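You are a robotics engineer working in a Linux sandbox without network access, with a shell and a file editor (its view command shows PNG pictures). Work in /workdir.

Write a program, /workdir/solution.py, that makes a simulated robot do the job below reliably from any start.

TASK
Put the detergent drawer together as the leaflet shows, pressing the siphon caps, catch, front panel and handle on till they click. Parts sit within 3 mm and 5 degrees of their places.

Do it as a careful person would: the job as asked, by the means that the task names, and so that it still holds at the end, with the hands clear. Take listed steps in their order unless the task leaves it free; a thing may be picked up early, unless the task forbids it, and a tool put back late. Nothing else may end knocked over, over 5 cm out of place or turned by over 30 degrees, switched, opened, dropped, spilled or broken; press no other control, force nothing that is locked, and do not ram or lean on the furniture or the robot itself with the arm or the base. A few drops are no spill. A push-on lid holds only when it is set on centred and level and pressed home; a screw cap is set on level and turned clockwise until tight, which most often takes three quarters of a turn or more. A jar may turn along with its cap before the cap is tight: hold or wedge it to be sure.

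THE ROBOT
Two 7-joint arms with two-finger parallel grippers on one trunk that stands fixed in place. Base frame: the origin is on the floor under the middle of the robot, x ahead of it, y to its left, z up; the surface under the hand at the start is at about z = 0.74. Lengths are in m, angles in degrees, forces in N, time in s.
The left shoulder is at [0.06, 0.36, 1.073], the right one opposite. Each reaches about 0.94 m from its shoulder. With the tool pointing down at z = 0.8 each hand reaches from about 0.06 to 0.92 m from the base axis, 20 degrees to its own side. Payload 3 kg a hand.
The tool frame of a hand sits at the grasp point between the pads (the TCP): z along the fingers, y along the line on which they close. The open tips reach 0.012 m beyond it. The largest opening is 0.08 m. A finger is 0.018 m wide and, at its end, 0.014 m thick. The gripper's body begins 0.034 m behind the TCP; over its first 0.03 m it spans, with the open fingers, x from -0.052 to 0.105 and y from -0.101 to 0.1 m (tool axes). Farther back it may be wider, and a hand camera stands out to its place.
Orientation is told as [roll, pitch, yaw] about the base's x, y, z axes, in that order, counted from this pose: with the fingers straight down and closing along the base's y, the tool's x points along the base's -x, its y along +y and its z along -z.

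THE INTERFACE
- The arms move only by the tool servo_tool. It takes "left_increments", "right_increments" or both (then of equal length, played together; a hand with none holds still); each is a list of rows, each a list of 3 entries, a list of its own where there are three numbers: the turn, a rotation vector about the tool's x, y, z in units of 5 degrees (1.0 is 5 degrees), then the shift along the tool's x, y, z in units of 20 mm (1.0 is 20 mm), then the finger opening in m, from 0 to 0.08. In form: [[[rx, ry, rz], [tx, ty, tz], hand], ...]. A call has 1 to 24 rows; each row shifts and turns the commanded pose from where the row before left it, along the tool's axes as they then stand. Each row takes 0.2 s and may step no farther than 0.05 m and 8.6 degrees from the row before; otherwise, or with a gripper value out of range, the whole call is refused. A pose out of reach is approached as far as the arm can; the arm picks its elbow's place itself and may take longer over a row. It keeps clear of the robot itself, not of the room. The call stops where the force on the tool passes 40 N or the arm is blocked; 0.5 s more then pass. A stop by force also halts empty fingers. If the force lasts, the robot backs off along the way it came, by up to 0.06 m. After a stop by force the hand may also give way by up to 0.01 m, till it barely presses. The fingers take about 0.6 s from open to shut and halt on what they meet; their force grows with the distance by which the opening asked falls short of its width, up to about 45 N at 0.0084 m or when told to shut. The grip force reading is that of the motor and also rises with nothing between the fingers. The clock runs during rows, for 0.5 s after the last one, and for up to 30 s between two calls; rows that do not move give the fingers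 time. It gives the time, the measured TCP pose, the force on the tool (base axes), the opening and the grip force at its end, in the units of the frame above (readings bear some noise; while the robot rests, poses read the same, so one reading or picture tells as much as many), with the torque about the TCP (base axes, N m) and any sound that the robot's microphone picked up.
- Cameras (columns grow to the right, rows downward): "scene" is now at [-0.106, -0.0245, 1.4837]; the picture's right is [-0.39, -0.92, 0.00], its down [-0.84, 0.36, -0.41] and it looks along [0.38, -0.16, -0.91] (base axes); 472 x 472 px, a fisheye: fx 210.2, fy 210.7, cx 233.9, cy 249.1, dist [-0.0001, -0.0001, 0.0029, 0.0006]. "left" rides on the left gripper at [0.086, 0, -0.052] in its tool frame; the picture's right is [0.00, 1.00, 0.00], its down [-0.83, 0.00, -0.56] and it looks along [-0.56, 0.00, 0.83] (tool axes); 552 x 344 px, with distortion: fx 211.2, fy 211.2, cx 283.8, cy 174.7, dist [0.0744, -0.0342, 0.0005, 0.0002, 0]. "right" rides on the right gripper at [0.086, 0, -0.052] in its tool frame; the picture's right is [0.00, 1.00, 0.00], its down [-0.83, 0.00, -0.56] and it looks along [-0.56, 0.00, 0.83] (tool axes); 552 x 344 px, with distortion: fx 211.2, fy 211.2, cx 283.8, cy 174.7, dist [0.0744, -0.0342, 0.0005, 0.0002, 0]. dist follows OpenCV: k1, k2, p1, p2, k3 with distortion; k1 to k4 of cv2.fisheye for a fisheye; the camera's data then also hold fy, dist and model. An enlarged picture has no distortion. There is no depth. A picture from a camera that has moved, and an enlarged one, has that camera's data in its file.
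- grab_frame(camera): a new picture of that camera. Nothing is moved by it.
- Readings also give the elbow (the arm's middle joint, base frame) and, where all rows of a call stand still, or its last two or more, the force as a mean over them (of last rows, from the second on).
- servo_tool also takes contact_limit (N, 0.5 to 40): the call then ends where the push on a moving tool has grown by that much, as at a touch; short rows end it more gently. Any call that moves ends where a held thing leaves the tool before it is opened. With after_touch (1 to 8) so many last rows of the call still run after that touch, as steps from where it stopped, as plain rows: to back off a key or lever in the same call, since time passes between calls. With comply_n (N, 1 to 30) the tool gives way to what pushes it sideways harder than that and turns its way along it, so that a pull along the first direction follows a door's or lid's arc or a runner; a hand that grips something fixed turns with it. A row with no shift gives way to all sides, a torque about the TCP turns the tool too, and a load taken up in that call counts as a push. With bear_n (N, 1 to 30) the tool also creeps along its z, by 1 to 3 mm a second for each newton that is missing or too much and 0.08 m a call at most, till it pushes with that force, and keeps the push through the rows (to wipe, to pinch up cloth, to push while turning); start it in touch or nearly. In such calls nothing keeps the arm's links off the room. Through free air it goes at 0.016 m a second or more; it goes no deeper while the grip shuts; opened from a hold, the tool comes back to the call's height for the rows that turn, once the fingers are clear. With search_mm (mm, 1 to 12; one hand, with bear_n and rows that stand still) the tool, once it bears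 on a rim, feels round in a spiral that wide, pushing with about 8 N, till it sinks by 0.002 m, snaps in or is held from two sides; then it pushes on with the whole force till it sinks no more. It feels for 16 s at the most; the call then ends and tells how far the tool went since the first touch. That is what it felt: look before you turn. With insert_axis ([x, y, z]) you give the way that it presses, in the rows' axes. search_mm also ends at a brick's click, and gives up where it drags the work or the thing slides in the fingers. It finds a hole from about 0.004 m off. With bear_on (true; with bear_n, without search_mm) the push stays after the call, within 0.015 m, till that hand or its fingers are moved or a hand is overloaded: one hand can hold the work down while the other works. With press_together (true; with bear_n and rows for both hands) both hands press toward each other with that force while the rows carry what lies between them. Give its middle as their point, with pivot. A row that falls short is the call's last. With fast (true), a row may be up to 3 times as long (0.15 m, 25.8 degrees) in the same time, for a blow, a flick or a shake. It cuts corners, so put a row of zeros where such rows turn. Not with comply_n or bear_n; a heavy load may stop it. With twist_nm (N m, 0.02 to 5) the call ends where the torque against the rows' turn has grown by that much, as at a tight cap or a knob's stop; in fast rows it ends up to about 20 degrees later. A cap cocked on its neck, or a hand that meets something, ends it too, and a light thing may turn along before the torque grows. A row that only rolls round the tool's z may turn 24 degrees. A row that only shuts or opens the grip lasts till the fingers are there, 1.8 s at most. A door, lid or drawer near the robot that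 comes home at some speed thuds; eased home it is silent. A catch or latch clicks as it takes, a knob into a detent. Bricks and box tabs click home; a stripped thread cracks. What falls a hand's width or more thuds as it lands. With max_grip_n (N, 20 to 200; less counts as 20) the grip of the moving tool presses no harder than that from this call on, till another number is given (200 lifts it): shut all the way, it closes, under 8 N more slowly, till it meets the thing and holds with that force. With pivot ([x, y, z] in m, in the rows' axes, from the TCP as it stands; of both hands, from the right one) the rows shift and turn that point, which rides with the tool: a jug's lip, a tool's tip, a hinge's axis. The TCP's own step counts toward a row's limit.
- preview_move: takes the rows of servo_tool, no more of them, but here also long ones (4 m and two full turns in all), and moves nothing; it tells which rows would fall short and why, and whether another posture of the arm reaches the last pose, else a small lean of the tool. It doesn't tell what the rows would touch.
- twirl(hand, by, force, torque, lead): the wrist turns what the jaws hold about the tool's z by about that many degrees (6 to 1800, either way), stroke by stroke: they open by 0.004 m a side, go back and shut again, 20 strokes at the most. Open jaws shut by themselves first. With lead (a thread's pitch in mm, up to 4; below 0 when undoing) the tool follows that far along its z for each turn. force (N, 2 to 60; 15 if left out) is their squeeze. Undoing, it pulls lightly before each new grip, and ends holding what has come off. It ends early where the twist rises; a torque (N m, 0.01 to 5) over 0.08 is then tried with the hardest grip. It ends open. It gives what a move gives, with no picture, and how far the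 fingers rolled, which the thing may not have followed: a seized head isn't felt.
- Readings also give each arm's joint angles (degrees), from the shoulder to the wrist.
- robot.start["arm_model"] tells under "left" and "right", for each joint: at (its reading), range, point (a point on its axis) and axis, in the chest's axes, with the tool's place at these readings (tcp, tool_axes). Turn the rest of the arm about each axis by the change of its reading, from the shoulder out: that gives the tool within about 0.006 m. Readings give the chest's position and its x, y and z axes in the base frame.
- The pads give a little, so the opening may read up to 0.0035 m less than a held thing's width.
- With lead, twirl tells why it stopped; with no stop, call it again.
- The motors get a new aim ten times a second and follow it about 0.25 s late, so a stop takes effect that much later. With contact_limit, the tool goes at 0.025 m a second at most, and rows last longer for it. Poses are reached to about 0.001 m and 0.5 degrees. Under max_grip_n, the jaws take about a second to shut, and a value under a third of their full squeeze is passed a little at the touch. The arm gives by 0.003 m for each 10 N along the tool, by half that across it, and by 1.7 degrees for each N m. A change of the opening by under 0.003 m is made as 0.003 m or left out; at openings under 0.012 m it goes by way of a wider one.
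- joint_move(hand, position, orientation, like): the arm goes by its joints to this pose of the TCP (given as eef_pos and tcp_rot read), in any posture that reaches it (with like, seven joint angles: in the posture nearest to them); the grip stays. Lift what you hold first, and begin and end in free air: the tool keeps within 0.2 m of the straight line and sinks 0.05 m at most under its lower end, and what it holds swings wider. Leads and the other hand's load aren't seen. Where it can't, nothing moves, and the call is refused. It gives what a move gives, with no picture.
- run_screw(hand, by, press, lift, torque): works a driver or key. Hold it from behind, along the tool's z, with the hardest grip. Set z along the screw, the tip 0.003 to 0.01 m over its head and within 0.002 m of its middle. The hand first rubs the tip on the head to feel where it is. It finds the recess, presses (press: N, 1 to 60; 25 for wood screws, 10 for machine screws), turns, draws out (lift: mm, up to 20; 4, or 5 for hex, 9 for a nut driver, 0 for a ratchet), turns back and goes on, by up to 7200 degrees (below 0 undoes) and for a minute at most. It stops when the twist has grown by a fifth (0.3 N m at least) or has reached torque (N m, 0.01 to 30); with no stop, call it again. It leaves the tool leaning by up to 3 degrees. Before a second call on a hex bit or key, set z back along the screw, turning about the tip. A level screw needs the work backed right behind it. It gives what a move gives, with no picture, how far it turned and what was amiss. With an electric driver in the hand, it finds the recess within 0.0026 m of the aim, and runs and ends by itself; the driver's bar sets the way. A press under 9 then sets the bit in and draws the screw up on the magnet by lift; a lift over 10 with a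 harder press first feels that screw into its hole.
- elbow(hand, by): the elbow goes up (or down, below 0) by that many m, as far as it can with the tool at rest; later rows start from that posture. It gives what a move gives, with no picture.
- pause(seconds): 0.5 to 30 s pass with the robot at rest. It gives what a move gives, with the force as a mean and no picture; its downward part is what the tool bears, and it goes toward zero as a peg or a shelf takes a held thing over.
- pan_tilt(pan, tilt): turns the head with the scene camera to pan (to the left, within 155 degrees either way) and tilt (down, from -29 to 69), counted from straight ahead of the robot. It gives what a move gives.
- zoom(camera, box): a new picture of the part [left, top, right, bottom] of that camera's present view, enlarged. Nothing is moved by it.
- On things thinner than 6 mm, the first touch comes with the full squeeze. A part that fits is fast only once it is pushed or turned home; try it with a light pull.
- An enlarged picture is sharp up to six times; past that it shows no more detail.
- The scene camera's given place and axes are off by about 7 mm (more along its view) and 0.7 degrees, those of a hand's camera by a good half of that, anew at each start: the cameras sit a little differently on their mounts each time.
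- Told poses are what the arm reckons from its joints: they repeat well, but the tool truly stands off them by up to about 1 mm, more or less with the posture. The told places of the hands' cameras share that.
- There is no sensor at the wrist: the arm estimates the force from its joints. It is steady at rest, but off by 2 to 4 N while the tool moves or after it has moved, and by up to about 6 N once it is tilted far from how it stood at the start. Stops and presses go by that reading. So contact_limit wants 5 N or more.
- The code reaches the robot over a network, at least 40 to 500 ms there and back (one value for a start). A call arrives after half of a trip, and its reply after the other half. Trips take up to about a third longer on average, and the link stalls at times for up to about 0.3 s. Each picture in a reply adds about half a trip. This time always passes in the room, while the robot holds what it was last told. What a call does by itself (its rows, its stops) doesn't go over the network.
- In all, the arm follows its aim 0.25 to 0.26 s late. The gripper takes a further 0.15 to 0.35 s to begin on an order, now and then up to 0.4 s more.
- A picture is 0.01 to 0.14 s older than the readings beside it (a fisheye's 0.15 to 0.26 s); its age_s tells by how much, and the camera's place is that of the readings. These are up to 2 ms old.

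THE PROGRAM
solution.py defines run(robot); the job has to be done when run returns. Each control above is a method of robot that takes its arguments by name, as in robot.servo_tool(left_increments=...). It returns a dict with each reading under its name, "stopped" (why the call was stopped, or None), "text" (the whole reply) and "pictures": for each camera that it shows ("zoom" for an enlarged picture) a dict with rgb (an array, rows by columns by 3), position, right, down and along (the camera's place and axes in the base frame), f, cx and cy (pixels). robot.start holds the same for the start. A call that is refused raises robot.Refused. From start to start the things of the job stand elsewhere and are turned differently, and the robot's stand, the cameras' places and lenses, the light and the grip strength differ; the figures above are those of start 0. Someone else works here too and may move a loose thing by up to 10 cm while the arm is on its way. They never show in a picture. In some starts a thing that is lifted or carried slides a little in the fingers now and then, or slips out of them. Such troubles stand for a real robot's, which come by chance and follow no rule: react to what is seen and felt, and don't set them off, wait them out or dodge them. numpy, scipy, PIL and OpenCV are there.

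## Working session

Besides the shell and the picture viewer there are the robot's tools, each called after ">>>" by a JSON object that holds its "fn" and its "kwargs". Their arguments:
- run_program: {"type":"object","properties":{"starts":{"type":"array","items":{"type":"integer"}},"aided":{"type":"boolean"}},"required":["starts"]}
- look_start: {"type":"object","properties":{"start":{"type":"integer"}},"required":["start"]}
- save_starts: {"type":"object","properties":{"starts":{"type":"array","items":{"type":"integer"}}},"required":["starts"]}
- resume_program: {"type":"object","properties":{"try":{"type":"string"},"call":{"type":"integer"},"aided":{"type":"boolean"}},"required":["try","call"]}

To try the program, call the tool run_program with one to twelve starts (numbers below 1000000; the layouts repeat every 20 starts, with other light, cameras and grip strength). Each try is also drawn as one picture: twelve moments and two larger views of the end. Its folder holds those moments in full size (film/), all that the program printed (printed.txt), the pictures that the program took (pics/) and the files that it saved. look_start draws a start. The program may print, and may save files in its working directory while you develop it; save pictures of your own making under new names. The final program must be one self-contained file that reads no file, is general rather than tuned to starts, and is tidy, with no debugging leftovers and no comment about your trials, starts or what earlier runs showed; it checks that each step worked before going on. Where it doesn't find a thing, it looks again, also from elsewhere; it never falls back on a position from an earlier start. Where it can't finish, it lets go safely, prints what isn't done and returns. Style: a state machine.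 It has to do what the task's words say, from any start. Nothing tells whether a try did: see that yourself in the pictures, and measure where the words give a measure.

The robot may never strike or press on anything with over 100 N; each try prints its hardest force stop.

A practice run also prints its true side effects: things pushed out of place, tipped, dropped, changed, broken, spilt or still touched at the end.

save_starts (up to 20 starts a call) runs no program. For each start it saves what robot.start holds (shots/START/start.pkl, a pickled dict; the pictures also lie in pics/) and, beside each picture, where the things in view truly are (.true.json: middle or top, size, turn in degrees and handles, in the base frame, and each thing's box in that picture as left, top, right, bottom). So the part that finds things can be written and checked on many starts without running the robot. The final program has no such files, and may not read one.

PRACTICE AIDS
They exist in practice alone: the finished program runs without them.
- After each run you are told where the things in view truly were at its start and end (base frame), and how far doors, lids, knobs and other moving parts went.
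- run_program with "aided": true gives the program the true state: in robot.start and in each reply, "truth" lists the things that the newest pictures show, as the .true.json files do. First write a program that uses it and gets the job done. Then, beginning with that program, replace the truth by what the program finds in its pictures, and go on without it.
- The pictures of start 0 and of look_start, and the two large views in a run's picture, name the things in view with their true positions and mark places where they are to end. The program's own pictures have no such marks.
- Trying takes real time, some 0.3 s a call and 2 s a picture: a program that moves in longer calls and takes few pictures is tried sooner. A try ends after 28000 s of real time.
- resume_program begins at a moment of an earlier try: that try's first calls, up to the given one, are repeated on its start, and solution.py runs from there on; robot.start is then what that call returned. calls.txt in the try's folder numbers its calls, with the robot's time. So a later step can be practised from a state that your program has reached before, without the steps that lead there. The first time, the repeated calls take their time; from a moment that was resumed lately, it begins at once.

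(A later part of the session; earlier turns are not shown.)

```bash
cd /workdir && cat runs/037_start243/printed.txt | head; grep -n -i "force\|blocked" runs/037_start243/log.txt | head -30; grep -n -i "220\|force" runs/037_start243/calls.txt | head; sed -n 1,220p runs/037_start243/log.txt | cut -c1-260
```

```text
The drawer is put together.
127:    c156 l servo {} z65.0 F [-0.6  1.7 -1.1] w79.7 stopped in row 17 : the force on the tool passed its limit at 220 N ; the commanded pose is now the measured one
220:220 553.6 s servo_tool
SURVEY long divider c0 t0 v0
    settle [0.39 0.4  0.37 0.37] wobble [0.67 0.24 0.65 0.22]
    posture off left 37 [  12.5   54.1   37.4   70.8  -34.2   59.4 -167.9]
    posture off right 42 [ -11.5   39.9   42.2   98.2  -37.4   50.1 -133.4]
    settle [0.39 0.4  0.37 0.37 0.44 0.55 0.46 0.52] wobble [0.52 0.5  0.33 0.17 0.89 1.03 0.47 0.54]
    lens [array([-0.37, -0.52, -7.83,  0.05,  0.06,  0.19]), array([ 1.8 , -0.95,  1.08,  0.21, -0.14, -0.04])] shell [648.8 -80.0 740.0 | 0.0 0.0 -90.0] [[574, -205], [557, -276], [721, -288], [596, -371], [626, -286]]
    cpu 10
PLAN long divider c22 t52 v8
    move left long divider seat pick [612.4 187.6 810.5 | -180.0 -0.0 113.4] w3 cost 0.2 early 0
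APPROACH long divider c22 t52 v8
    fit holder [9] 0.80 [-0.6 0.1 -0.1 | -0.0 -0.0 0.0]
    fit long divider [9] 0.79 [1.0 -0.2 0.1 | 0.0 -0.2 0.0]
GRASP long divider c24 t59 v9
    home 3 [-0.2 0.3 -0.4 | 0.0 0.2 0.1]
    c28 l servo {'contact_limit': 8} z70.4 F [ 2.6 -0.5  0.3] w15.1 
    shut w2.2
LIFT long divider c29 t66 v9
CARRY long divider c30 t68 v9
ALIGN long divider c33 t79 v9
    fit shell [10] 0.55 [-1.6 -0.8 0.2 | -0.0 0.0 -0.0]
    fit shell [12] 0.43 [2.0 0.1 0.3 | -0.0 0.0 -0.0]
    fit long divider [11, 12] 0.49 [-0.5 2.0 0.7 | 0.2 0.2 -0.0]
    fit long divider [11, 12] 0.49 [-0.5 2.0 0.7 | 0.2 0.2 -0.1]
    fit long divider [11, 12] 0.49 [-0.5 2.0 0.7 | 0.2 0.2 -0.1]
    in hand [0.2 1.6 -1.0 | -0.3 -0.0 0.1] shell [648.0 -78.5 740.3 | -0.0 0.0 -90.0]
INSERT long divider c37 t83 v12
    home 1 [-0.4 0.6 -0.5 | -0.3 -0.1 0.0]
    c39 l servo {'contact_limit': 8} z64.4 F [-0.1 -1.1  1. ] w2.2 stopped in row 24 : 
    part at [0.5 0.4 0.6 | 0.3 -0.1 -0.1]
PRESS long divider c39 t90 v12
    part at [0.5 0.4 0.6 | 0.3 -0.1 -0.1]
LET_GO long divider c39 t90 v12
CHECK long divider c41 t93 v12
    fit shell [13] 0.50 [-0.2 0.0 0.4 | -0.0 0.0 0.0]
    fit long divider [13] 0.68 [0.3 0.0 0.2 | -0.2 0.0 -0.0]
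PLAN flap c43 t95 v13
    move left flap seat pick [538.7 219.6 804.4 | -180.0 0.0 113.4] w3 cost 0.3 early 0
APPROACH flap c43 t95 v13
    fit holder [14] 0.60 [-0.1 -0.2 0.2 | -0.0 -0.0 0.0]
    fit flap [14] 0.73 [0.3 -0.2 0.0 | 0.0 -0.0 0.0]
GRASP flap c45 t98 v14
    c47 l servo {'contact_limit': 8} z65.3 F [ 2.3 -0.8 -1.1] w14.9 
    shut w2.9
LIFT flap c48 t104 v14
CARRY flap c49 t106 v14
    c50 l servo {} z165.5 F [ 2.8  2.1 -2. ] w0.0 stopped in row 5 : the held thing left the tool; the commanded pose is now the measured one
DROPPED flap c51 t109 v14
SEARCH flap c52 t110 v14
    find flap [15, 16, 17, 18] [555. 179. 760.] ('[620.0 129.1 771.7 | -106.7 -9.2 -16.8]', array([630., 157., 763.]), 'tilt 106') truth []
    ! askew
    cpu 9
PLAN flap c64 t135 v18
    move left flap [573.8 25.1 956.9 | 53.9 -71.3 37.5] pick [655.1 124.7 778.4 | -159.8 7.6 14.0] w3 cost 13.6 early 0
    then [583.2 28.0 992.0 | 148.8 -60.0 -62.3] [576.8 -28.0 968.0 | 148.8 60.0 -117.7] take [0.9 0.0 54.4 | 180.0 -15.0 180.0] give [36.1 0.0 4.2 | 0.0 -37.5 -0.0] early 0
APPROACH flap c64 t135 v18
    fit flap [19, 15, 16, 17, 18] 0.61 [0.2 1.0 0.2 | 0.5 -0.1 -0.0]
GRASP flap c68 t153 v19
    c70 l servo {'contact_limit': 8} z48.5 F [1.7 1.4 0.9] w37.2 stopped in row 5 : 
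    ! missed w2.9
PLAN flap c72 t159 v19
SEARCH flap c72 t159 v19
    find flap [20, 21, 22, 23] [630. 157. 760.] ('[620.1 129.4 771.8 | -106.8 -10.0 -16.5]', array([630., 157., 763.]), 'tilt 107') truth []
    ! askew
    cpu 9
PLAN flap c83 t180 v23
    move left flap [654.7 36.4 961.3 | 90.0 -75.0 -0.0] pick [660.9 138.0 775.8 | -159.8 -8.4 10.4] w3 cost 13.5 early 0
    then [665.0 17.8 997.4 | 145.0 -63.2 -58.0] [655.0 -17.8 962.6 | 145.0 63.2 -122.0] take [1.3 0.0 54.2 | 180.0 -22.5 180.0] give [37.5 -0.6 18.6 | 0.0 -22.5 -0.0] early 0
APPROACH flap c83 t180 v23
    fit flap [24, 20, 21, 22, 23] 0.63 [0.2 1.1 -0.1 | 0.9 -0.2 0.9]
PLAN flap c85 t194 v24
    move left flap [573.8 25.1 956.9 | 53.9 -71.3 37.5] pick [655.5 124.7 777.6 | -159.9 6.7 15.0] w3 cost 16.9 early 0
    then [583.2 28.0 992.0 | 148.8 -60.0 -62.3] [576.8 -28.0 968.0 | 148.8 60.0 -117.7] take [0.9 0.0 54.4 | 180.0 -15.0 180.0] give [36.1 -0.0 4.2 | -0.0 -37.5 -0.0] early 0
APPROACH flap c85 t194 v24
    fit flap [25, 20, 21, 22, 23] 0.65 [-0.3 -0.8 0.1 | -0.7 0.2 -1.5]
GRASP flap c87 t198 v25
    c89 l servo {'contact_limit': 8} z45.5 F [ 2.8  1.7 -0.3] w37.4 stopped in row 10 : 
    ! missed w2.9
PLAN flap c91 t205 v25
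SEARCH flap c91 t205 v25
    find flap [26, 27, 28, 29] [630. 157. 760.] ('[620.0 129.4 771.6 | -107.0 -10.3 -16.4]', array([630., 157., 763.]), 'tilt 107') truth []
    ! askew
    cpu 10
PLAN flap c102 t225 v29
    move left flap [654.8 36.4 961.3 | 90.0 -75.0 0.0] pick [660.7 138.0 775.4 | -159.7 -8.9 10.7] w3 cost 13.4 early 0
    then [664.8 17.8 997.4 | 145.0 -63.2 -58.0] [655.2 -17.8 962.6 | 145.0 63.2 -122.0] take [1.3 0.0 54.2 | 180.0 -22.5 180.0] give [37.4 -0.4 18.7 | -0.0 -22.5 -0.0] early 0
APPROACH flap c102 t225 v29
    fit flap [30, 26, 27, 28, 29] 0.63 [0.3 1.1 -0.0 | 0.9 -0.2 1.0]
GRASP flap c104 t240 v30
    c107 l servo {'contact_limit': 8} z44.9 F [ 2.9 -0.4 -3.1] w36.2 stopped in row 5 : 
    ! missed w2.9
PLAN flap c109 t246 v30
SEARCH flap c109 t246 v30
    find flap [31, 32, 33, 34] [630. 157. 760.] ('[620.0 129.2 772.3 | 107.1 9.7 163.6]', array([630., 157., 763.]), 'tilt 107') truth []
    ! askew
    cpu 10
PLAN flap c119 t266 v34
    move left flap [576.6 29.9 981.8 | -0.0 75.0 -90.0] pick [601.0 141.2 776.6 | 159.4 -13.8 -162.4] w3 cost 14.0 early 0
    then [583.4 22.4 963.2 | 180.0 60.0 90.0] [576.6 -22.4 996.8 | -180.0 -60.0 90.0] take [-0.9 0.0 54.4 | 180.0 15.0 180.0] give [20.0 6.8 2.4 | -0.0 45.0 -0.0] early 0
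APPROACH flap c119 t266 v34
    fit flap [35, 31, 32, 33, 34] 0.64 [0.0 -0.8 0.0 | -0.8 -0.1 0.3]
GRASP flap c121 t281 v35
    c123 l servo {'contact_limit': 8} z49.1 F [2.6 0.9 0.6] w36.5 stopped in row 6 : 
    ! missed w2.9
PLAN flap c125 t287 v35
SEARCH flap c125 t287 v35
    find flap [36, 37, 38, 39] [630. 157. 760.] ('[619.5 131.0 772.1 | -107.0 -10.0 -16.5]', array([629., 159., 763.]), 'tilt 107') truth []
    ! askew
    cpu 9
PLAN flap c136 t312 v39
    move left flap [573.8 28.6 962.4 | 90.0 -75.0 -0.0] pick [653.6 126.5 782.2 | 159.8 7.9 -170.0] w3 cost 13.6 early 0
    then [585.8 25.7 996.3 | -145.0 63.2 122.0] [574.2 -25.7 963.7 | 145.0 63.2 -122.0] take [1.3 0.0 54.2 | 180.0 -22.5 180.0] give [35.9 -2.8 2.9 | 0.0 22.5 180.0] early 0
APPROACH flap c136 t312 v39
    fit flap [40, 36, 37, 38, 39] 0.65 [-0.1 1.3 0.1 | 1.3 -0.0 0.7]
GRASP flap c138 t326 v40
    home 3 [-3.0 1.7 -7.1 | 2.2 -0.2 -0.2]
    c142 l servo {'contact_limit': 8} z61.5 F [ 2.1 -0.9 -0.1] w36.5 stopped in row 2 : 
    ! missed w2.9
PLAN flap c144 t332 v40
SEARCH flap c144 t332 v40
    find flap [41, 42, 43, 44] [629. 159. 760.] ('[617.9 136.7 771.0 | -105.8 -9.6 -17.5]', array([628., 165., 763.]), 'tilt 106') truth []
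    ! askew
    cpu 9
PLAN flap c154 t353 v44
    move left flap [575.3 29.0 962.3 | 90.0 -75.0 -0.0] pick [651.9 131.6 778.0 | -159.8 -8.8 9.8] w3 cost 13.9 early 0
    then [584.4 25.2 996.4 | 145.0 -63.2 -58.0] [575.6 -25.2 963.6 | 145.0 63.2 -122.0] take [1.3 0.0 54.2 | 180.0 -22.5 180.0] give [35.3 0.0 3.8 | -0.0 -22.5 -0.0] early 0
APPROACH flap c154 t353 v44
    c156 l servo {} z65.0 F [-0.6  1.7 -1.1] w79.7 stopped in row 17 : the force on the tool passed its limit at 220 N ; the commanded pose is now the measured one
SURVEY flap c156 t372 v44
    settle [0.41 0.32 0.33 0.34] wobble [0.46 0.54 0.4  0.21]
    lens [array([-0.37, -0.52, -7.83,  0.05,  0.06,  0.19]), array([ 1.8 , -0.95,  1.08,  0.21, -0.14, -0.04])] shell [650.3 -10.2 740.0 | 0.0 -0.0 -78.6] [[557, -276], [574, -205], [721, -286], [596, -371], [626, -286]]
    cpu 6
PLAN flap c165 t390 v48
    move left flap [572.9 26.1 958.9 | 64.0 -73.3 27.0] pick [652.3 131.7 781.1 | -160.0 -1.8 12.3] w3 cost 14.0 early 0
    then [585.0 27.7 993.3 | 145.0 -63.2 -58.0] [575.0 -27.7 966.7 | 145.0 63.2 -122.0] take [0.9 0.0 54.4 | 180.0 -15.0 180.0] give [36.3 -2.8 3.2 | -0.0 -30.0 -0.0] early 0
APPROACH flap c165 t390 v48
    fit flap [49, 41, 42, 43, 44] 0.61 [-0.1 -0.0 -0.1 | -0.1 0.1 -0.7]
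GRASP flap c167 t401 v49
    c170 l servo {'contact_limit': 8} z45.9 F [0.9 1.8 4.1] w37.4 stopped in row 10 : 
    ! missed w2.9
PLAN flap c172 t409 v49
SEARCH flap c172 t409 v49
SURVEY flap c183 t431 v53
    settle [0.39 0.35 0.37 0.35] wobble [0.27 0.53 0.39 0.34]
    settle [0.38 0.35 0.37 0.34 0.37 0.4  0.37 0.41] wobble [0.32 0.46 0.37 0.31 0.65 0.3  0.24 0.77]
    settle [0.38 0.35 0.37 0.34 0.37 0.41 0.37 0.41 0.38 0.37 0.32 0.35] wobble [0.36 0.44 0.38 0.3  0.6  0.31 0.29 0.75 1.26 0.56 0.3  0.46]
    lens [array([-0.37, -0.52, -7.83,  0.05,  0.06,  0.19]), array([ 1.8 , -0.95,  1.08,  0.21, -0.14, -0.04])] shell [635.9 28.6 740.0 | 0.0 -0.0 -73.0] [[557, -276], [574, -205], [721, -289], [596, -371], [626, -286]]
    cpu 34
PLAN flap c207 t491 v65
SEARCH flap c207 t491 v65
    find flap [66, 67, 68, 69] [628. 165. 760.] ('[606.9 169.3 770.1 | -104.9 -9.2 -21.3]', array([619., 197., 762.]), 'tilt 105') truth []
    ! askew
    cpu 12
PLAN flap c219 t533 v69
    move right panel [580.0 -573.5 740.0 | 0.0 0.0 0.0] pick [676.4 176.2 818.8 | 180.0 15.0 -162.9] w56 cost 5.2 early 0
APPROACH flap c219 t533 v69
    fit holder [70] 0.57 [-0.5 2.0 -0.2 | -0.0 -0.0 -1.3]
    fit panel [70] 0.61 [1.5 -0.8 0.5 | 0.5 0.1 1.5]
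GRASP flap c222 t558 v70
    c224 r servo {'contact_limit': 8} z79.3 F [ 0.  -1.1  2.3] w67.9 
    shut w55.0
LIFT flap c225 t564 v70
CARRY flap c226 t565 v70
SET_DOWN flap c227 t571 v70
    fit panel [71] 0.67 [-1.1 -1.1 1.4 | -0.1 0.5 0.4]
    fit panel [71] 0.67 [-1.0 -1.1 1.4 | -0.0 0.5 0.4]
    fit panel [71] 0.15 [0.0 25.2 4.9 | 21.1 -0.5 0.9]
    fit panel [71] 0.67 [19.5 3.3 -14.4 | 0.5 -15.0 -3.9]
    fit panel [71] 0.28 [-22.2 -4.9 21.1 | 3.5 14.5 3.6]
    c231 r servo {'contact_limit': 6} z69.3 F [-0.6 -0.1  1.3] w55.0 stopped in row 11 : 
PLAN flap c233 t578 v71
    move left flap [494.9 25.9 961.8 | -55.6 -21.2 175.6] pick [646.7 178.1 773.1 | -165.2 1.9 156.8] w45 cost 1.7 early 0
    then [467.7 11.3 988.6 | 147.0 15.0 0.0] [532.3 -11.3 971.4 | 124.4 -21.2 175.6] take [-34.0 0.0 41.5 | 180.0 0.0 -0.0] give [34.0 -3.5 22.5 | 90.0 0.0 -172.5] early 26
APPROACH flap c233 t578 v71
    fit flap [72] 0.78 [0.0 0.2 1.4 | 0.2 0.0 0.1]
GRASP flap c235 t583 v72
    c238 l servo {'contact_limit': 8} z34.6 F [-0.4  1.9  2. ] w56.9 
    shut w44.2
LIFT flap c239 t590 v72
CARRY flap c240 t592 v72
HAND_OVER flap c244 t603 v72
    fit flap [73] 0.65 [0.3 -1.0 1.2 | 0.0 1.9 0.1]
    fit flap [73] 0.65 [0.3 -1.0 1.2 | 0.0 1.9 0.1]
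    fit flap [73] 0.65 [0.3 -1.0 1.2 | 0.0 1.9 0.1]
    fit flap [73] 0.64 [1.2 -6.8 -1.0 | -15.1 -0.3 -0.3]
    fit flap [73] 0.65 [-0.3 4.4 4.9 | 15.8 3.8 0.9]
    fit flap [73, 74] 0.57 [-0.8 0.6 0.3 | 0.1 0.5 -0.7]
    fit flap [73, 74] 0.57 [-0.9 0.5 0.3 | 0.0 0.5 -0.7]
    fit flap [73, 74] 0.57 [-0.9 0.5 0.3 | 0.0 0.5 -0.7]
    fit flap [73, 74] 0.44 [0.2 -3.8 -3.0 | -12.2 -2.5 -1.8]
    fit flap [73, 74] 0.56 [-1.7 5.7 4.1 | 15.7 2.6 0.2]
    c251 r servo {'contact_limit': 8} z232.9 F [-2.6 -0.3  0.8] w14.9 
    shut w2.4
LIFT flap c257 t624 v74
CARRY flap c258 t626 v74
ALIGN flap c259 t631 v74
    fit shell [75] 0.58 [0.7 -0.2 0.3 | 0.0 -0.0 -0.0]
    fit shell [77] 0.55 [-0.6 1.9 0.6 | 0.0 -0.2 0.1]
    fit flap [76, 77] 0.74 [-0.1 -0.8 1.0 | 0.0 0.1 -0.1]
    fit flap [76, 77] 0.75 [-0.2 -0.8 1.0 | 0.0 0.1 -0.1]
    fit flap [76, 77] 0.75 [-0.2 -0.8 1.0 | 0.0 0.1 -0.1]
    in hand [-0.5 0.8 -0.7 | 0.0 -0.4 0.1] shell [635.5 27.5 740.4 | -0.0 -0.1 -73.1]
INSERT flap c264 t638 v77
    home 2 [0.0 0.0 -0.4 | 0.2 0.1 0.2]
    c267 r servo {'contact_limit': 8} z70.2 F [-0.4  0.3  0.8] w2.4 
    part at [0.6 -0.3 25.2 | 0.1 -0.1 -0.2]
LET_GO flap c267 t644 v77
CHECK flap c269 t647 v77
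    fit shell [78] 0.60 [0.1 -0.1 0.2 | -0.0 -0.0 -0.0]
    fit flap [78] 0.71 [0.2 -0.4 -0.2 | 0.3 0.0 -0.5]
PLAN short divider c271 t649 v78
    move left short divider seat pick [569.5 155.3 804.4 | -180.0 0.0 105.8] w3 cost 0.2 early 0
APPROACH short divider c271 t649 v78
    fit holder [79] 0.83 [-3.2 2.6 -0.1 | -0.0 0.0 1.7]
    fit short divider [79] 0.63 [0.1 -0.5 0.0 | 0.0 0.0 -0.0]
GRASP short divider c274 t657 v79
    c276 l servo {'contact_limit': 8} z63.7 F [ 1.7  1.6 -0.6] w14.9 
    shut w2.9
LIFT short divider c277 t662 v79
CARRY short divider c278 t664 v79
ALIGN short divider c279 t667 v79
```

```bash
cd /workdir && cat src/70_job.py
```

```text
# ---------------------------------------------------------------- the job

# Points of view for a survey, for the left hand (mirrored for the right): position, yaw and pitch.
STATIONS = [((0.62, 0.22, 1.08), 0, 25), ((0.70, 0.28, 1.08), -70, 15),
            ((0.58, 0.42, 1.02), 20, 25), ((0.44, 0.2, 1.04), 0, 15),
            ((0.74, 0.4, 1.0), -20, 10), ((0.5, 0.3, 1.14), -45, 20)]
# Sideways offsets (mm) that are tried in turn when a part meets a rim instead of going in.
RETRIES = [(0, 0), (0, 0), (0.9, 0.5), (-0.9, -0.5), (0.9, -0.5), (-0.9, 0.5), (1.8, 0), (-1.8, 0), (0, 1.2), (0, -1.2)]
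MOST_VISITS, MOST_SURVEYS = 30, 6       # for each step of the leaflet


class Job:
    """The state machine. Each state is a method that returns the next one."""

    def __init__(self, robot):
        self.rig, self.world = Rig(robot), World()
        self.planner, self.visits = Planner(self.rig, self.world), collections.Counter()
        self.move, self.calibrated, self.jams, self.clicks = None, False, 0, 0

    def run(self, state):
        while state:
            self.visits[state, self.step] += 1
            if self.visits[state, self.step] > (MOST_SURVEYS if state == self.survey else MOST_VISITS):
                state = self.give_up
            try:
                state = state()
            except Slipped:
                state = self.dropped
            except (self.rig.robot.Refused, ValueError, cv2.error) as trouble:  # a refused call or a useless picture
                print("Broken off:", trouble)
                state = None if state == self.give_up else self.survey

    @property
    def step(self):
        return next((step for step in self.world.steps if not step.done), None)

    @property
    def moved(self):
        """The step whose part the present move takes; None if it takes the shell."""
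        return next((step for step in self.world.steps if step.part is self.move.body), None)

    @property
    def missing(self):
        """A step whose part is missing and can still be searched for, or None."""
        return next((step for step in self.world.steps if step.part is None and step.places), None)

    @property
    def needs_click(self):
        return self.step.kind.bite > 0 and self.rig.clicks == self.clicks

    # ---- shared actions

    def rise(self, arm):
        """Goes straight up till the hand is well clear of everything."""
        arm.glide(raised(arm.aim, max(0.0, 0.06 - self.planner.headroom(arm, arm.aim))))

    def travel(self, arm, goal):
        """Goes to the goal through free air, after sending the other arm away if it is in the way.
        Returns why it was stopped, or None."""
        other = self.rig.other(arm)
        if arm.drift() > 40:
            self.rise(arm)
            arm.unfold(arm.aim)
        if goal is not arm.parking and self.planner.crowds(arm, self.planner.route(arm, goal)):
            self.travel(other, other.parking)
        stopped = arm.play(self.planner.route(arm, goal))
        if stopped == "fell short" and self.planner.headroom(arm, arm.pose) > -0.01:
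            arm.unfold(arm.parking)
            stopped = arm.play(self.planner.route(arm, goal))
        if not stopped and arm.drift() > 20:
            self.rig.call("elbow", hand=arm.name, by=0.3)
        return stopped

    def close_on(self, move):
        """Goes in and shuts the fingers. Returns whether they hold something of the right width."""
        arm = move.arm
        arm.opening = move.opening
        arm.home_in(move.tool(0.045))
        if any(arm.lower(move.tool(back), 8, 5 * MM) > 2.5 * MM for back in dict.fromkeys((move.tuck, 0.0))):
            return False
        if self.moved and self.moved.kind.is_plate and gap(move.ease, np.eye(4))[1] > 1:
            arm.grip(move.width + 11 * MM)
            arm.play([move.righted(share)[1] for share in np.linspace(0.1, 1, 10)], contact_limit=15)
            move.body.pose, move.ease = move.righted(1)[0], np.eye(4)
        arm.grip(0)
        return max(SHUT, move.width - 7 * MM) < arm.width < move.width + 4 * MM

    def release(self):
        """Opens the fingers and draws them clear."""
        arm = self.move.arm
        arm.load = None
        arm.grip(self.move.opening)
        out = arm.aim @ shift(z=-tuck_under(self.move.body, arm.aim, arm.opening))
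        arm.play(arm.between(arm.aim, out, 0.015) + arm.between(out, backed(out, HOVER), 0.015))

    def lay_down(self, goal, rest):
        """Lowers the held part from above its goal till it touches, and lets go. It then comes to rest."""
        arm, part = self.move.arm, self.move.body
        arm.lower(raised(goal, -1.5 * MM) @ inv(part.local), 6)
        part.carrier, part.local = None, rest
        self.moved.put(part)
        self.release()

    def look_round(self, target, arms, distances, elevations, views=()):
        """Adds a view of the target by each of the arms in turn, each from a side that is new to it."""
        views = list(views)
        for arm in arms:
            sides = [unit((view.told[:3, 3] - target)[:2]) for view in views if view.lens is arm.lens]

            def fault(eye):
                alike = (unit((eye - target)[:2]) @ side for side in sides)
                return 6 * np.linalg.norm(eye - target) + 2 * max(alike, default=0)
            arm.opening = OPEN
            post = self.planner.vantage(arm, target, distances, elevations, fault, alone=True)
            if post is not None and not self.travel(arm, post):
                views.append(arm.look())
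        return views

    def observe(self, arm, target, part):
        """An enlarged view of the part from across the holding hand's own view, by the other hand; or none."""
        other, own = self.rig.other(arm), unit((apply(arm.pose, CAMERA_IN_TOOL) - target)[:2])
        points = apply(part.pose, part.shape.points[::max(1, len(part.shape.points) // 40)])
        screens = [arm.hand()] + self.world.leaflet

        def fault(eye):
            hidden = np.any([screen.hides(points, eye) for screen in screens], 0).mean()
            return 3 * (unit((eye - target)[:2]) @ own) ** 2 + 4 * hidden + 3 * np.linalg.norm(eye - target)
        other.opening = OPEN
        post = self.planner.vantage(other, target, (0.3, 0.38, 0.46, 0.56), (18, 26, 36), fault)
        if post is None or (post is not other.aim and self.travel(other, post)):
            return []
        return [other.look(np.vstack([part.corners(), target + box(*[(-0.05, 0.05)] * 2, (-0.07, 0))]))]

    def measure_in_hand(self, views):
        """Fits the held part to the views, allowing for more and more slip. Returns whether it was seen."""
        move, arm, part = self.move, self.move.arm, self.move.body
        guesses = [(1.5, 2, 0), (5, 12, 0), (10, 30, 0)]
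        if move.is_thin:
            move.square_up()
        else:
            guesses += [(3, 5, -16), (3, 5, 16)]
        start, found = part.pose, [(0.2, part.pose)]
        for slip, swing, cant in guesses:
            part.pose = arm.pose @ turn("x", cant) @ inv(arm.pose) @ start
            doubt = slide_in(arm.pose, part, slip, swing, move.play + abs(cant) / 4)
            score = fit(part, views, doubt, self.world.known())
            found.append((score - 0.01 * slip - 0.003 * abs(cant), part.pose))
        score, part.pose = max(found, key=lambda entry: entry[0])
        return score > 0.2

    def press_down(self, arm, limits):
        """Presses harder and harder till a click is heard."""
        for limit in limits:
            if self.needs_click:
                arm.lower(raised(arm.aim, -0.018), limit, 1.5 * MM)

    def withdraw(self):
        for arm in self.rig.arms:
            arm.opening = OPEN
            self.travel(arm, arm.parking)

    # ---- states: finding things

    def survey(self):
        """Looks over the table from above, from more and more places till everything is found."""
        views, self.planner.misses = [], []
        for position, yaw, pitch in STATIONS:
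            for arm in self.rig.arms:
                arm.opening = arm.opening if arm.load else OPEN
                self.travel(arm, tool_pose(np.multiply(position, (1, arm.side, 1)), yaw * arm.side, pitch))
            for arm in self.rig.arms:
                views.append(arm.look())
                views[-1].hidden_by += [Body(a.load.shape, a.load.pose) for a in self.rig.arms if a.load]
                if len(views) <= 2 and not self.calibrated:
                    views[-1].learn_cast()
            if len(views) % 4 == 0 and self.world.find_fixtures(views):
                self.world.settle(views, [] if self.calibrated else [arm.lens for arm in self.rig.arms])
                if not self.calibrated:
                    self.world.take_stock(views)
                    if not self.calibrate(views):
                        return self.survey
                if self.world.take_stock(views) or len(views) == 2 * len(STATIONS):
                    return self.carry if any(arm.load for arm in self.rig.arms) else self.plan
        return self.survey

    def calibrate(self, views):
        """Adds close views of the shell from different sides and fits the lenses. Returns whether all agree."""
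        left, right = self.rig.arms
        close = self.look_round(self.world.shell.centre(), (left, left, right, right), (0.24, 0.3, 0.38), (40, 60))
        self.calibrated = min(self.world.settle(views + close, [left.lens, right.lens])) > 0.22
        if not self.calibrated:
            left.lens.error, right.lens.error = np.zeros((2, 7))
        return self.calibrated

    def dropped(self):
        """The part has left the fingers."""
        self.world.lose(self.moved)
        self.move.arm.load = None
        self.rise(self.move.arm)
        return self.search

    def search(self):
        """Looks for a missing part from close by and from all sides."""
        step = self.missing
        place = np.r_[step.places[0].centre()[:2], TABLE + 0.02]
        near = min(self.rig.arms, key=lambda arm: arm.distance_to(place))
        views = self.look_round(place, [near] * 4, (0.24, 0.3, 0.38), (50, 70))
        if not self.world.confirm(views, place):
            return self.survey
        del step.places[0]
        return self.plan if views and self.world.find(step, views, place) else self.survey

    # ---- states: taking and carrying

    def plan(self):
        if self.step is None:
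            return self.finish
        if self.missing:
            return self.search
        if self.step.part is None:
            return self.survey
        if self.step.part.carrier is self.world.shell and not self.step.askew:
            return self.push
        self.move, self.jams = self.planner.plan(self.world.stray() or self.step), 0
        if self.move is None:
            return self.survey
        self.world.steps.sort(key=lambda step: (step.picture, not step.done, step is not self.moved))
        return self.approach if self.move.width else self.drag

    def approach(self):
        """Hovers over the thing and looks whether it is where it was thought to be."""
        move, world, step = self.move, self.world, self.moved
        move.arm.opening = OPEN
        if self.travel(move.arm, move.tool(HOVER)):
            return self.survey
        before, view = move.tool(), move.arm.look()
        fixture = move.body.carrier if step else world.shell
        if fixture and not world.sight(fixture, [view]):
            return self.survey
        if step and not world.examine(step, view):
            world.lose(step)
            return self.search
        if step and step.doubtful and len(step.views) < 3:
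            step.views = self.look_round(move.body.centre(), [move.arm] * 2, (0.22, 0.3), (45, 60), step.views)
            return self.plan
        distance, angle = gap(before, move.tool())
        unmoved = distance < 0.012 and angle < 14
        roomy = can_take(move.body, move.tool(), move.opening, world.obstacles(), self.planner.limits.margin - 1.5 * MM)
        return self.grasp if unmoved and roomy else self.plan

    def grasp(self):
        tool = self.move.tool()
        if self.close_on(self.move):
            return self.lift if self.moved else self.slide
        self.planner.misses.append(tool)
        self.release()
        if self.moved and self.moved.askew:
            self.world.lose(self.moved)
        return self.plan

    def slide(self):
        """Slides the shell over the table to where the hands can work on it."""
        arm, shell = self.move.arm, self.world.shell
        hold, start = inv(shell.pose) @ arm.aim, shell.pose
        yaw, way = heading(inv(start) @ self.move.goal), (self.move.goal - start)[:3, 3]
        count = int(max(np.linalg.norm(way) / 0.008, abs(yaw) / 3)) + 1
        arm.play([shift(*way * s) @ start @ turn("z", yaw * s) @ hold for s in np.arange(1, count + 1) / count])
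        there = arm.pose @ inv(hold)
        shell.pose = on_table(*there[:2, 3], heading(there))
        self.world.forget_views()
        self.release()
        return self.plan if self.world.sight(shell, [arm.look()]) else self.survey

    def drag(self):
        """Draws a part out into the open under the shut fingertips."""
        move, arm = self.move, self.move.arm
        arm.opening = 0.0
        if not self.travel(arm, move.tool(HOVER)):
            arm.lower(move.tool(-0.015), 6, 5 * MM)
            arm.glide(move.goal @ inv(move.body.pose) @ arm.aim, 0.008, bear_n=6)
            arm.aim, move.body.pose = arm.pose, move.goal
            arm.glide(raised(arm.aim, HOVER), 0.015)
        self.world.lose(self.moved)
        return self.search

    def lift(self):
        move, arm, part = self.move, self.move.arm, self.move.body
        local = move.ease @ inv(arm.pose) @ part.pose
        part.carrier, part.local = arm, shift(y=-(local @ move.hold)[1, 3]) @ local
        arm.load, self.clicks = part, self.rig.clicks
        self.moved.pushes, self.moved.askew, self.moved.done = 0, False, False
        self.world.forget_views()
        if arm.glide(raised(arm.aim, 0.04), 0.008):
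            self.world.lose(self.moved)
            self.release()
            return self.search
        return self.carry

    def carry(self):
        """Brings the part to just above its goal."""
        move, rise = self.move, 0.0 if self.move.then else 0.035
        goal = self.world.shell.pose @ move.rest if move.goal is None else move.goal
        if move.goal is None:
            rise = max(rise, max(body.corners()[:, 2].max() for body in self.world.drawer()) + 9 * MM - goal[2, 3])
        if move.then:
            self.travel(move.then.arm, move.then.arm.parking)
        if self.travel(move.arm, raised(goal, rise) @ inv(move.body.local)):
            return self.survey
        return self.align if move.goal is None else self.hand_over if move.then else self.set_down

    def hand_over(self):
        """The other hand takes the part from the one that holds it out."""
        giver, part = self.move.arm, self.move.body
        take = replace(self.move.then, body=part)
        own = giver.look(part.corners())
        take.arm.opening = OPEN
        if not self.measure_in_hand([own]) or take.arm.glide(take.tool(2 * HOVER)) or take.arm.glide(take.tool(HOVER)):
            return self.put_down
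        self.measure_in_hand([own, take.arm.look()])
        giver.load = None
        if clearance(hand_body(take.tool(), take.opening), [giver.hand()]) < 4 * MM or not self.close_on(take):
            take.arm.grip(take.opening)
            take.arm.glide(take.tool(2 * HOVER))
            giver.load = part
            return self.put_down
        part.ride(None)
        giver.grip(self.move.opening)
        giver.glide(giver.aim @ shift(z=-HOVER), 0.015)
        self.travel(giver, giver.parking)
        self.move = take
        return self.lift

    def set_down(self):
        """Puts the part on the table, to be taken again in another way."""
        move, arm, part = self.move, self.move.arm, self.move.body
        self.measure_in_hand([arm.look(part.corners())])
        if not has_room(move.goal @ inv(part.local), move.opening, self.world.obstacles(), 0.0, 3 * MM):
            held = replace(move, hold=inv(part.local))
            self.move = next(self.planner.set_downs(self.moved, part, [held], [move.rest]), move)
            return self.put_down if self.move is move else self.carry
        arm.home_in(raised(move.goal, 0.025) @ inv(part.local))
        self.lay_down(move.goal, move.rest)
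        return self.plan

    def put_down(self):
        """Puts down a part that sits badly in the fingers."""
        arm, step, goal = self.move.arm, self.moved, self.planner.open_spot(self.move.arm)
        self.travel(arm, raised(goal, 0.05) @ inv(step.part.local))
        self.lay_down(raised(goal, -0.02), goal)
        self.world.lose(step)
        return self.search

    # ---- states: seating

    def align(self):
        """Measures the shell and the held part together, with both hands' cameras."""
        arm, part, world = self.move.arm, self.move.body, self.world
        whole, bodies, before = arm.look(), world.known() + [part], part.local
        if not world.sight(world.shell, [whole], [part]):
            return self.survey
        seated = Body(part.shape, world.shell.pose @ self.move.rest)
        views = [arm.look(np.vstack([part.corners(), seated.corners()]))]
        for view in self.observe(arm, part.centre(), part):
            if pin(view, world.shell, spread(1.5, 1.5, 0.2, 0.3), bodies) > 0.22:
                views.append(view)
        if not self.measure_in_hand(views):
            self.jams += 1
            return self.align if self.jams % 2 else self.put_down
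        whole.play = views[0].play = 0.2
        doubts = {world.shell: spread(1, 0.4, 0.05, 0.5), part: slide_in(arm.pose, part, 1, 1, self.move.play)}
        adjust(doubts, [whole] + views, bodies)
        if not (move := self.planner.reseating(self.step, self.move)):
            return self.put_down
        self.move, (distance, angle) = move, gap(inv(before), inv(part.local))
        return self.insert if distance < 6 * MM and angle < 5 else self.carry

    def insert(self):
        """Lowers the part into its guides, and lifts it again if it meets a rim."""
        move, arm, kind, shell = self.move, self.move.arm, self.step.kind, self.world.shell
        offset = shell.pose[:3, :2] @ RETRIES[self.jams % len(RETRIES)] * MM
        goal = way = shift(*offset) @ shell.pose @ move.rest @ inv(move.body.local)
        arm.home_in(raised(goal, arm.aim[2, 3] - goal[2, 3]))
        for back, height in kind.detour:
            way = shift(*shell.pose[:3, 1] * back * MM) @ goal
            if arm.lower(raised(way, height * MM), 8) > 1.5 * MM:
                break
        depth = move.early or -2.5 * MM
        height = arm.lower(raised(way, depth), 8) + depth
        if height < max(kind.bite * MM, move.early + 2.5 * MM):
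            return self.let_go if move.early else self.press
        self.jams += 1
        arm.glide(raised(arm.aim, kind.entry * MM + 8 * MM - height), 0.008)
        return self.carry if self.jams < len(RETRIES) else self.put_down

    def press(self):
        self.press_down(self.move.arm, (20, 31))
        return self.let_go

    def let_go(self):
        part = self.move.body
        part.carrier, part.local = self.world.shell, self.move.rest
        self.release()
        return self.push if self.needs_click else self.check

    def check(self):
        """Looks whether the part sits in its place."""
        arm, step, world = self.move.arm, self.step, self.world
        arm.grip(OPEN)
        view = arm.look()
        if not world.sight(world.shell, [view]):
            return self.survey
        seen = Body(step.part.shape, step.part.pose)
        score = fit(seen, [view], spread(0.7, 0.7, 0.7, 1), world.known(but=[step.part]))
        distance, angle = gap(seen.pose, step.part.pose)
        step.done = score > 0.25 and distance < 3 * MM and angle < 4
        return self.plan

    def push(self):
        """Presses the part home with the shut fingertips, and feels whether it stands as high as it should."""
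        step, kind = self.step, self.step.kind
        if not (move := self.planner.pushing(step)):
            return self.give_up
        arm, goal = move.arm, move.tool()
        crown = apply(step.part.pose, np.array(kind.crown) * MM)
        goal[:3, 3] = crown - goal[:3, 2] * TIP
        goal = raised(goal, crown[2] - hand_body(goal, 0.0, False).corners()[:, 2].min())
        arm.opening = 0.0
        if self.travel(arm, raised(goal, 0.05)) or arm.home_in(raised(goal, 0.05)):
            return self.survey
        if arm.lower(raised(goal, -6 * MM), 8) > 3 * MM:
            self.press_down(arm, (20, 31, 38))
        level = abs(arm.pose[2, 3] - goal[2, 3]) < 3 * MM
        arm.glide(raised(arm.aim, HOVER), 0.015)
        step.pushes += 1
        step.done = level and (not self.needs_click or step.pushes > 1)
        if not step.done:
            self.world.lose(step)
        return self.plan

    # ---- states: the end

    def finish(self):
        self.withdraw()
        print("The drawer is put together.")

    def give_up(self):
        """Puts down what a hand holds, withdraws and tells what is not done."""
        print("Not done:", ", ".join(step.name for step in self.world.steps if not step.done))
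        if self.move and self.move.arm.load:
            with contextlib.suppress(Slipped):
                self.put_down()
            self.move.arm.load = None
        self.withdraw()


def run(robot):
    job = Job(robot)
    job.run(job.survey)
```

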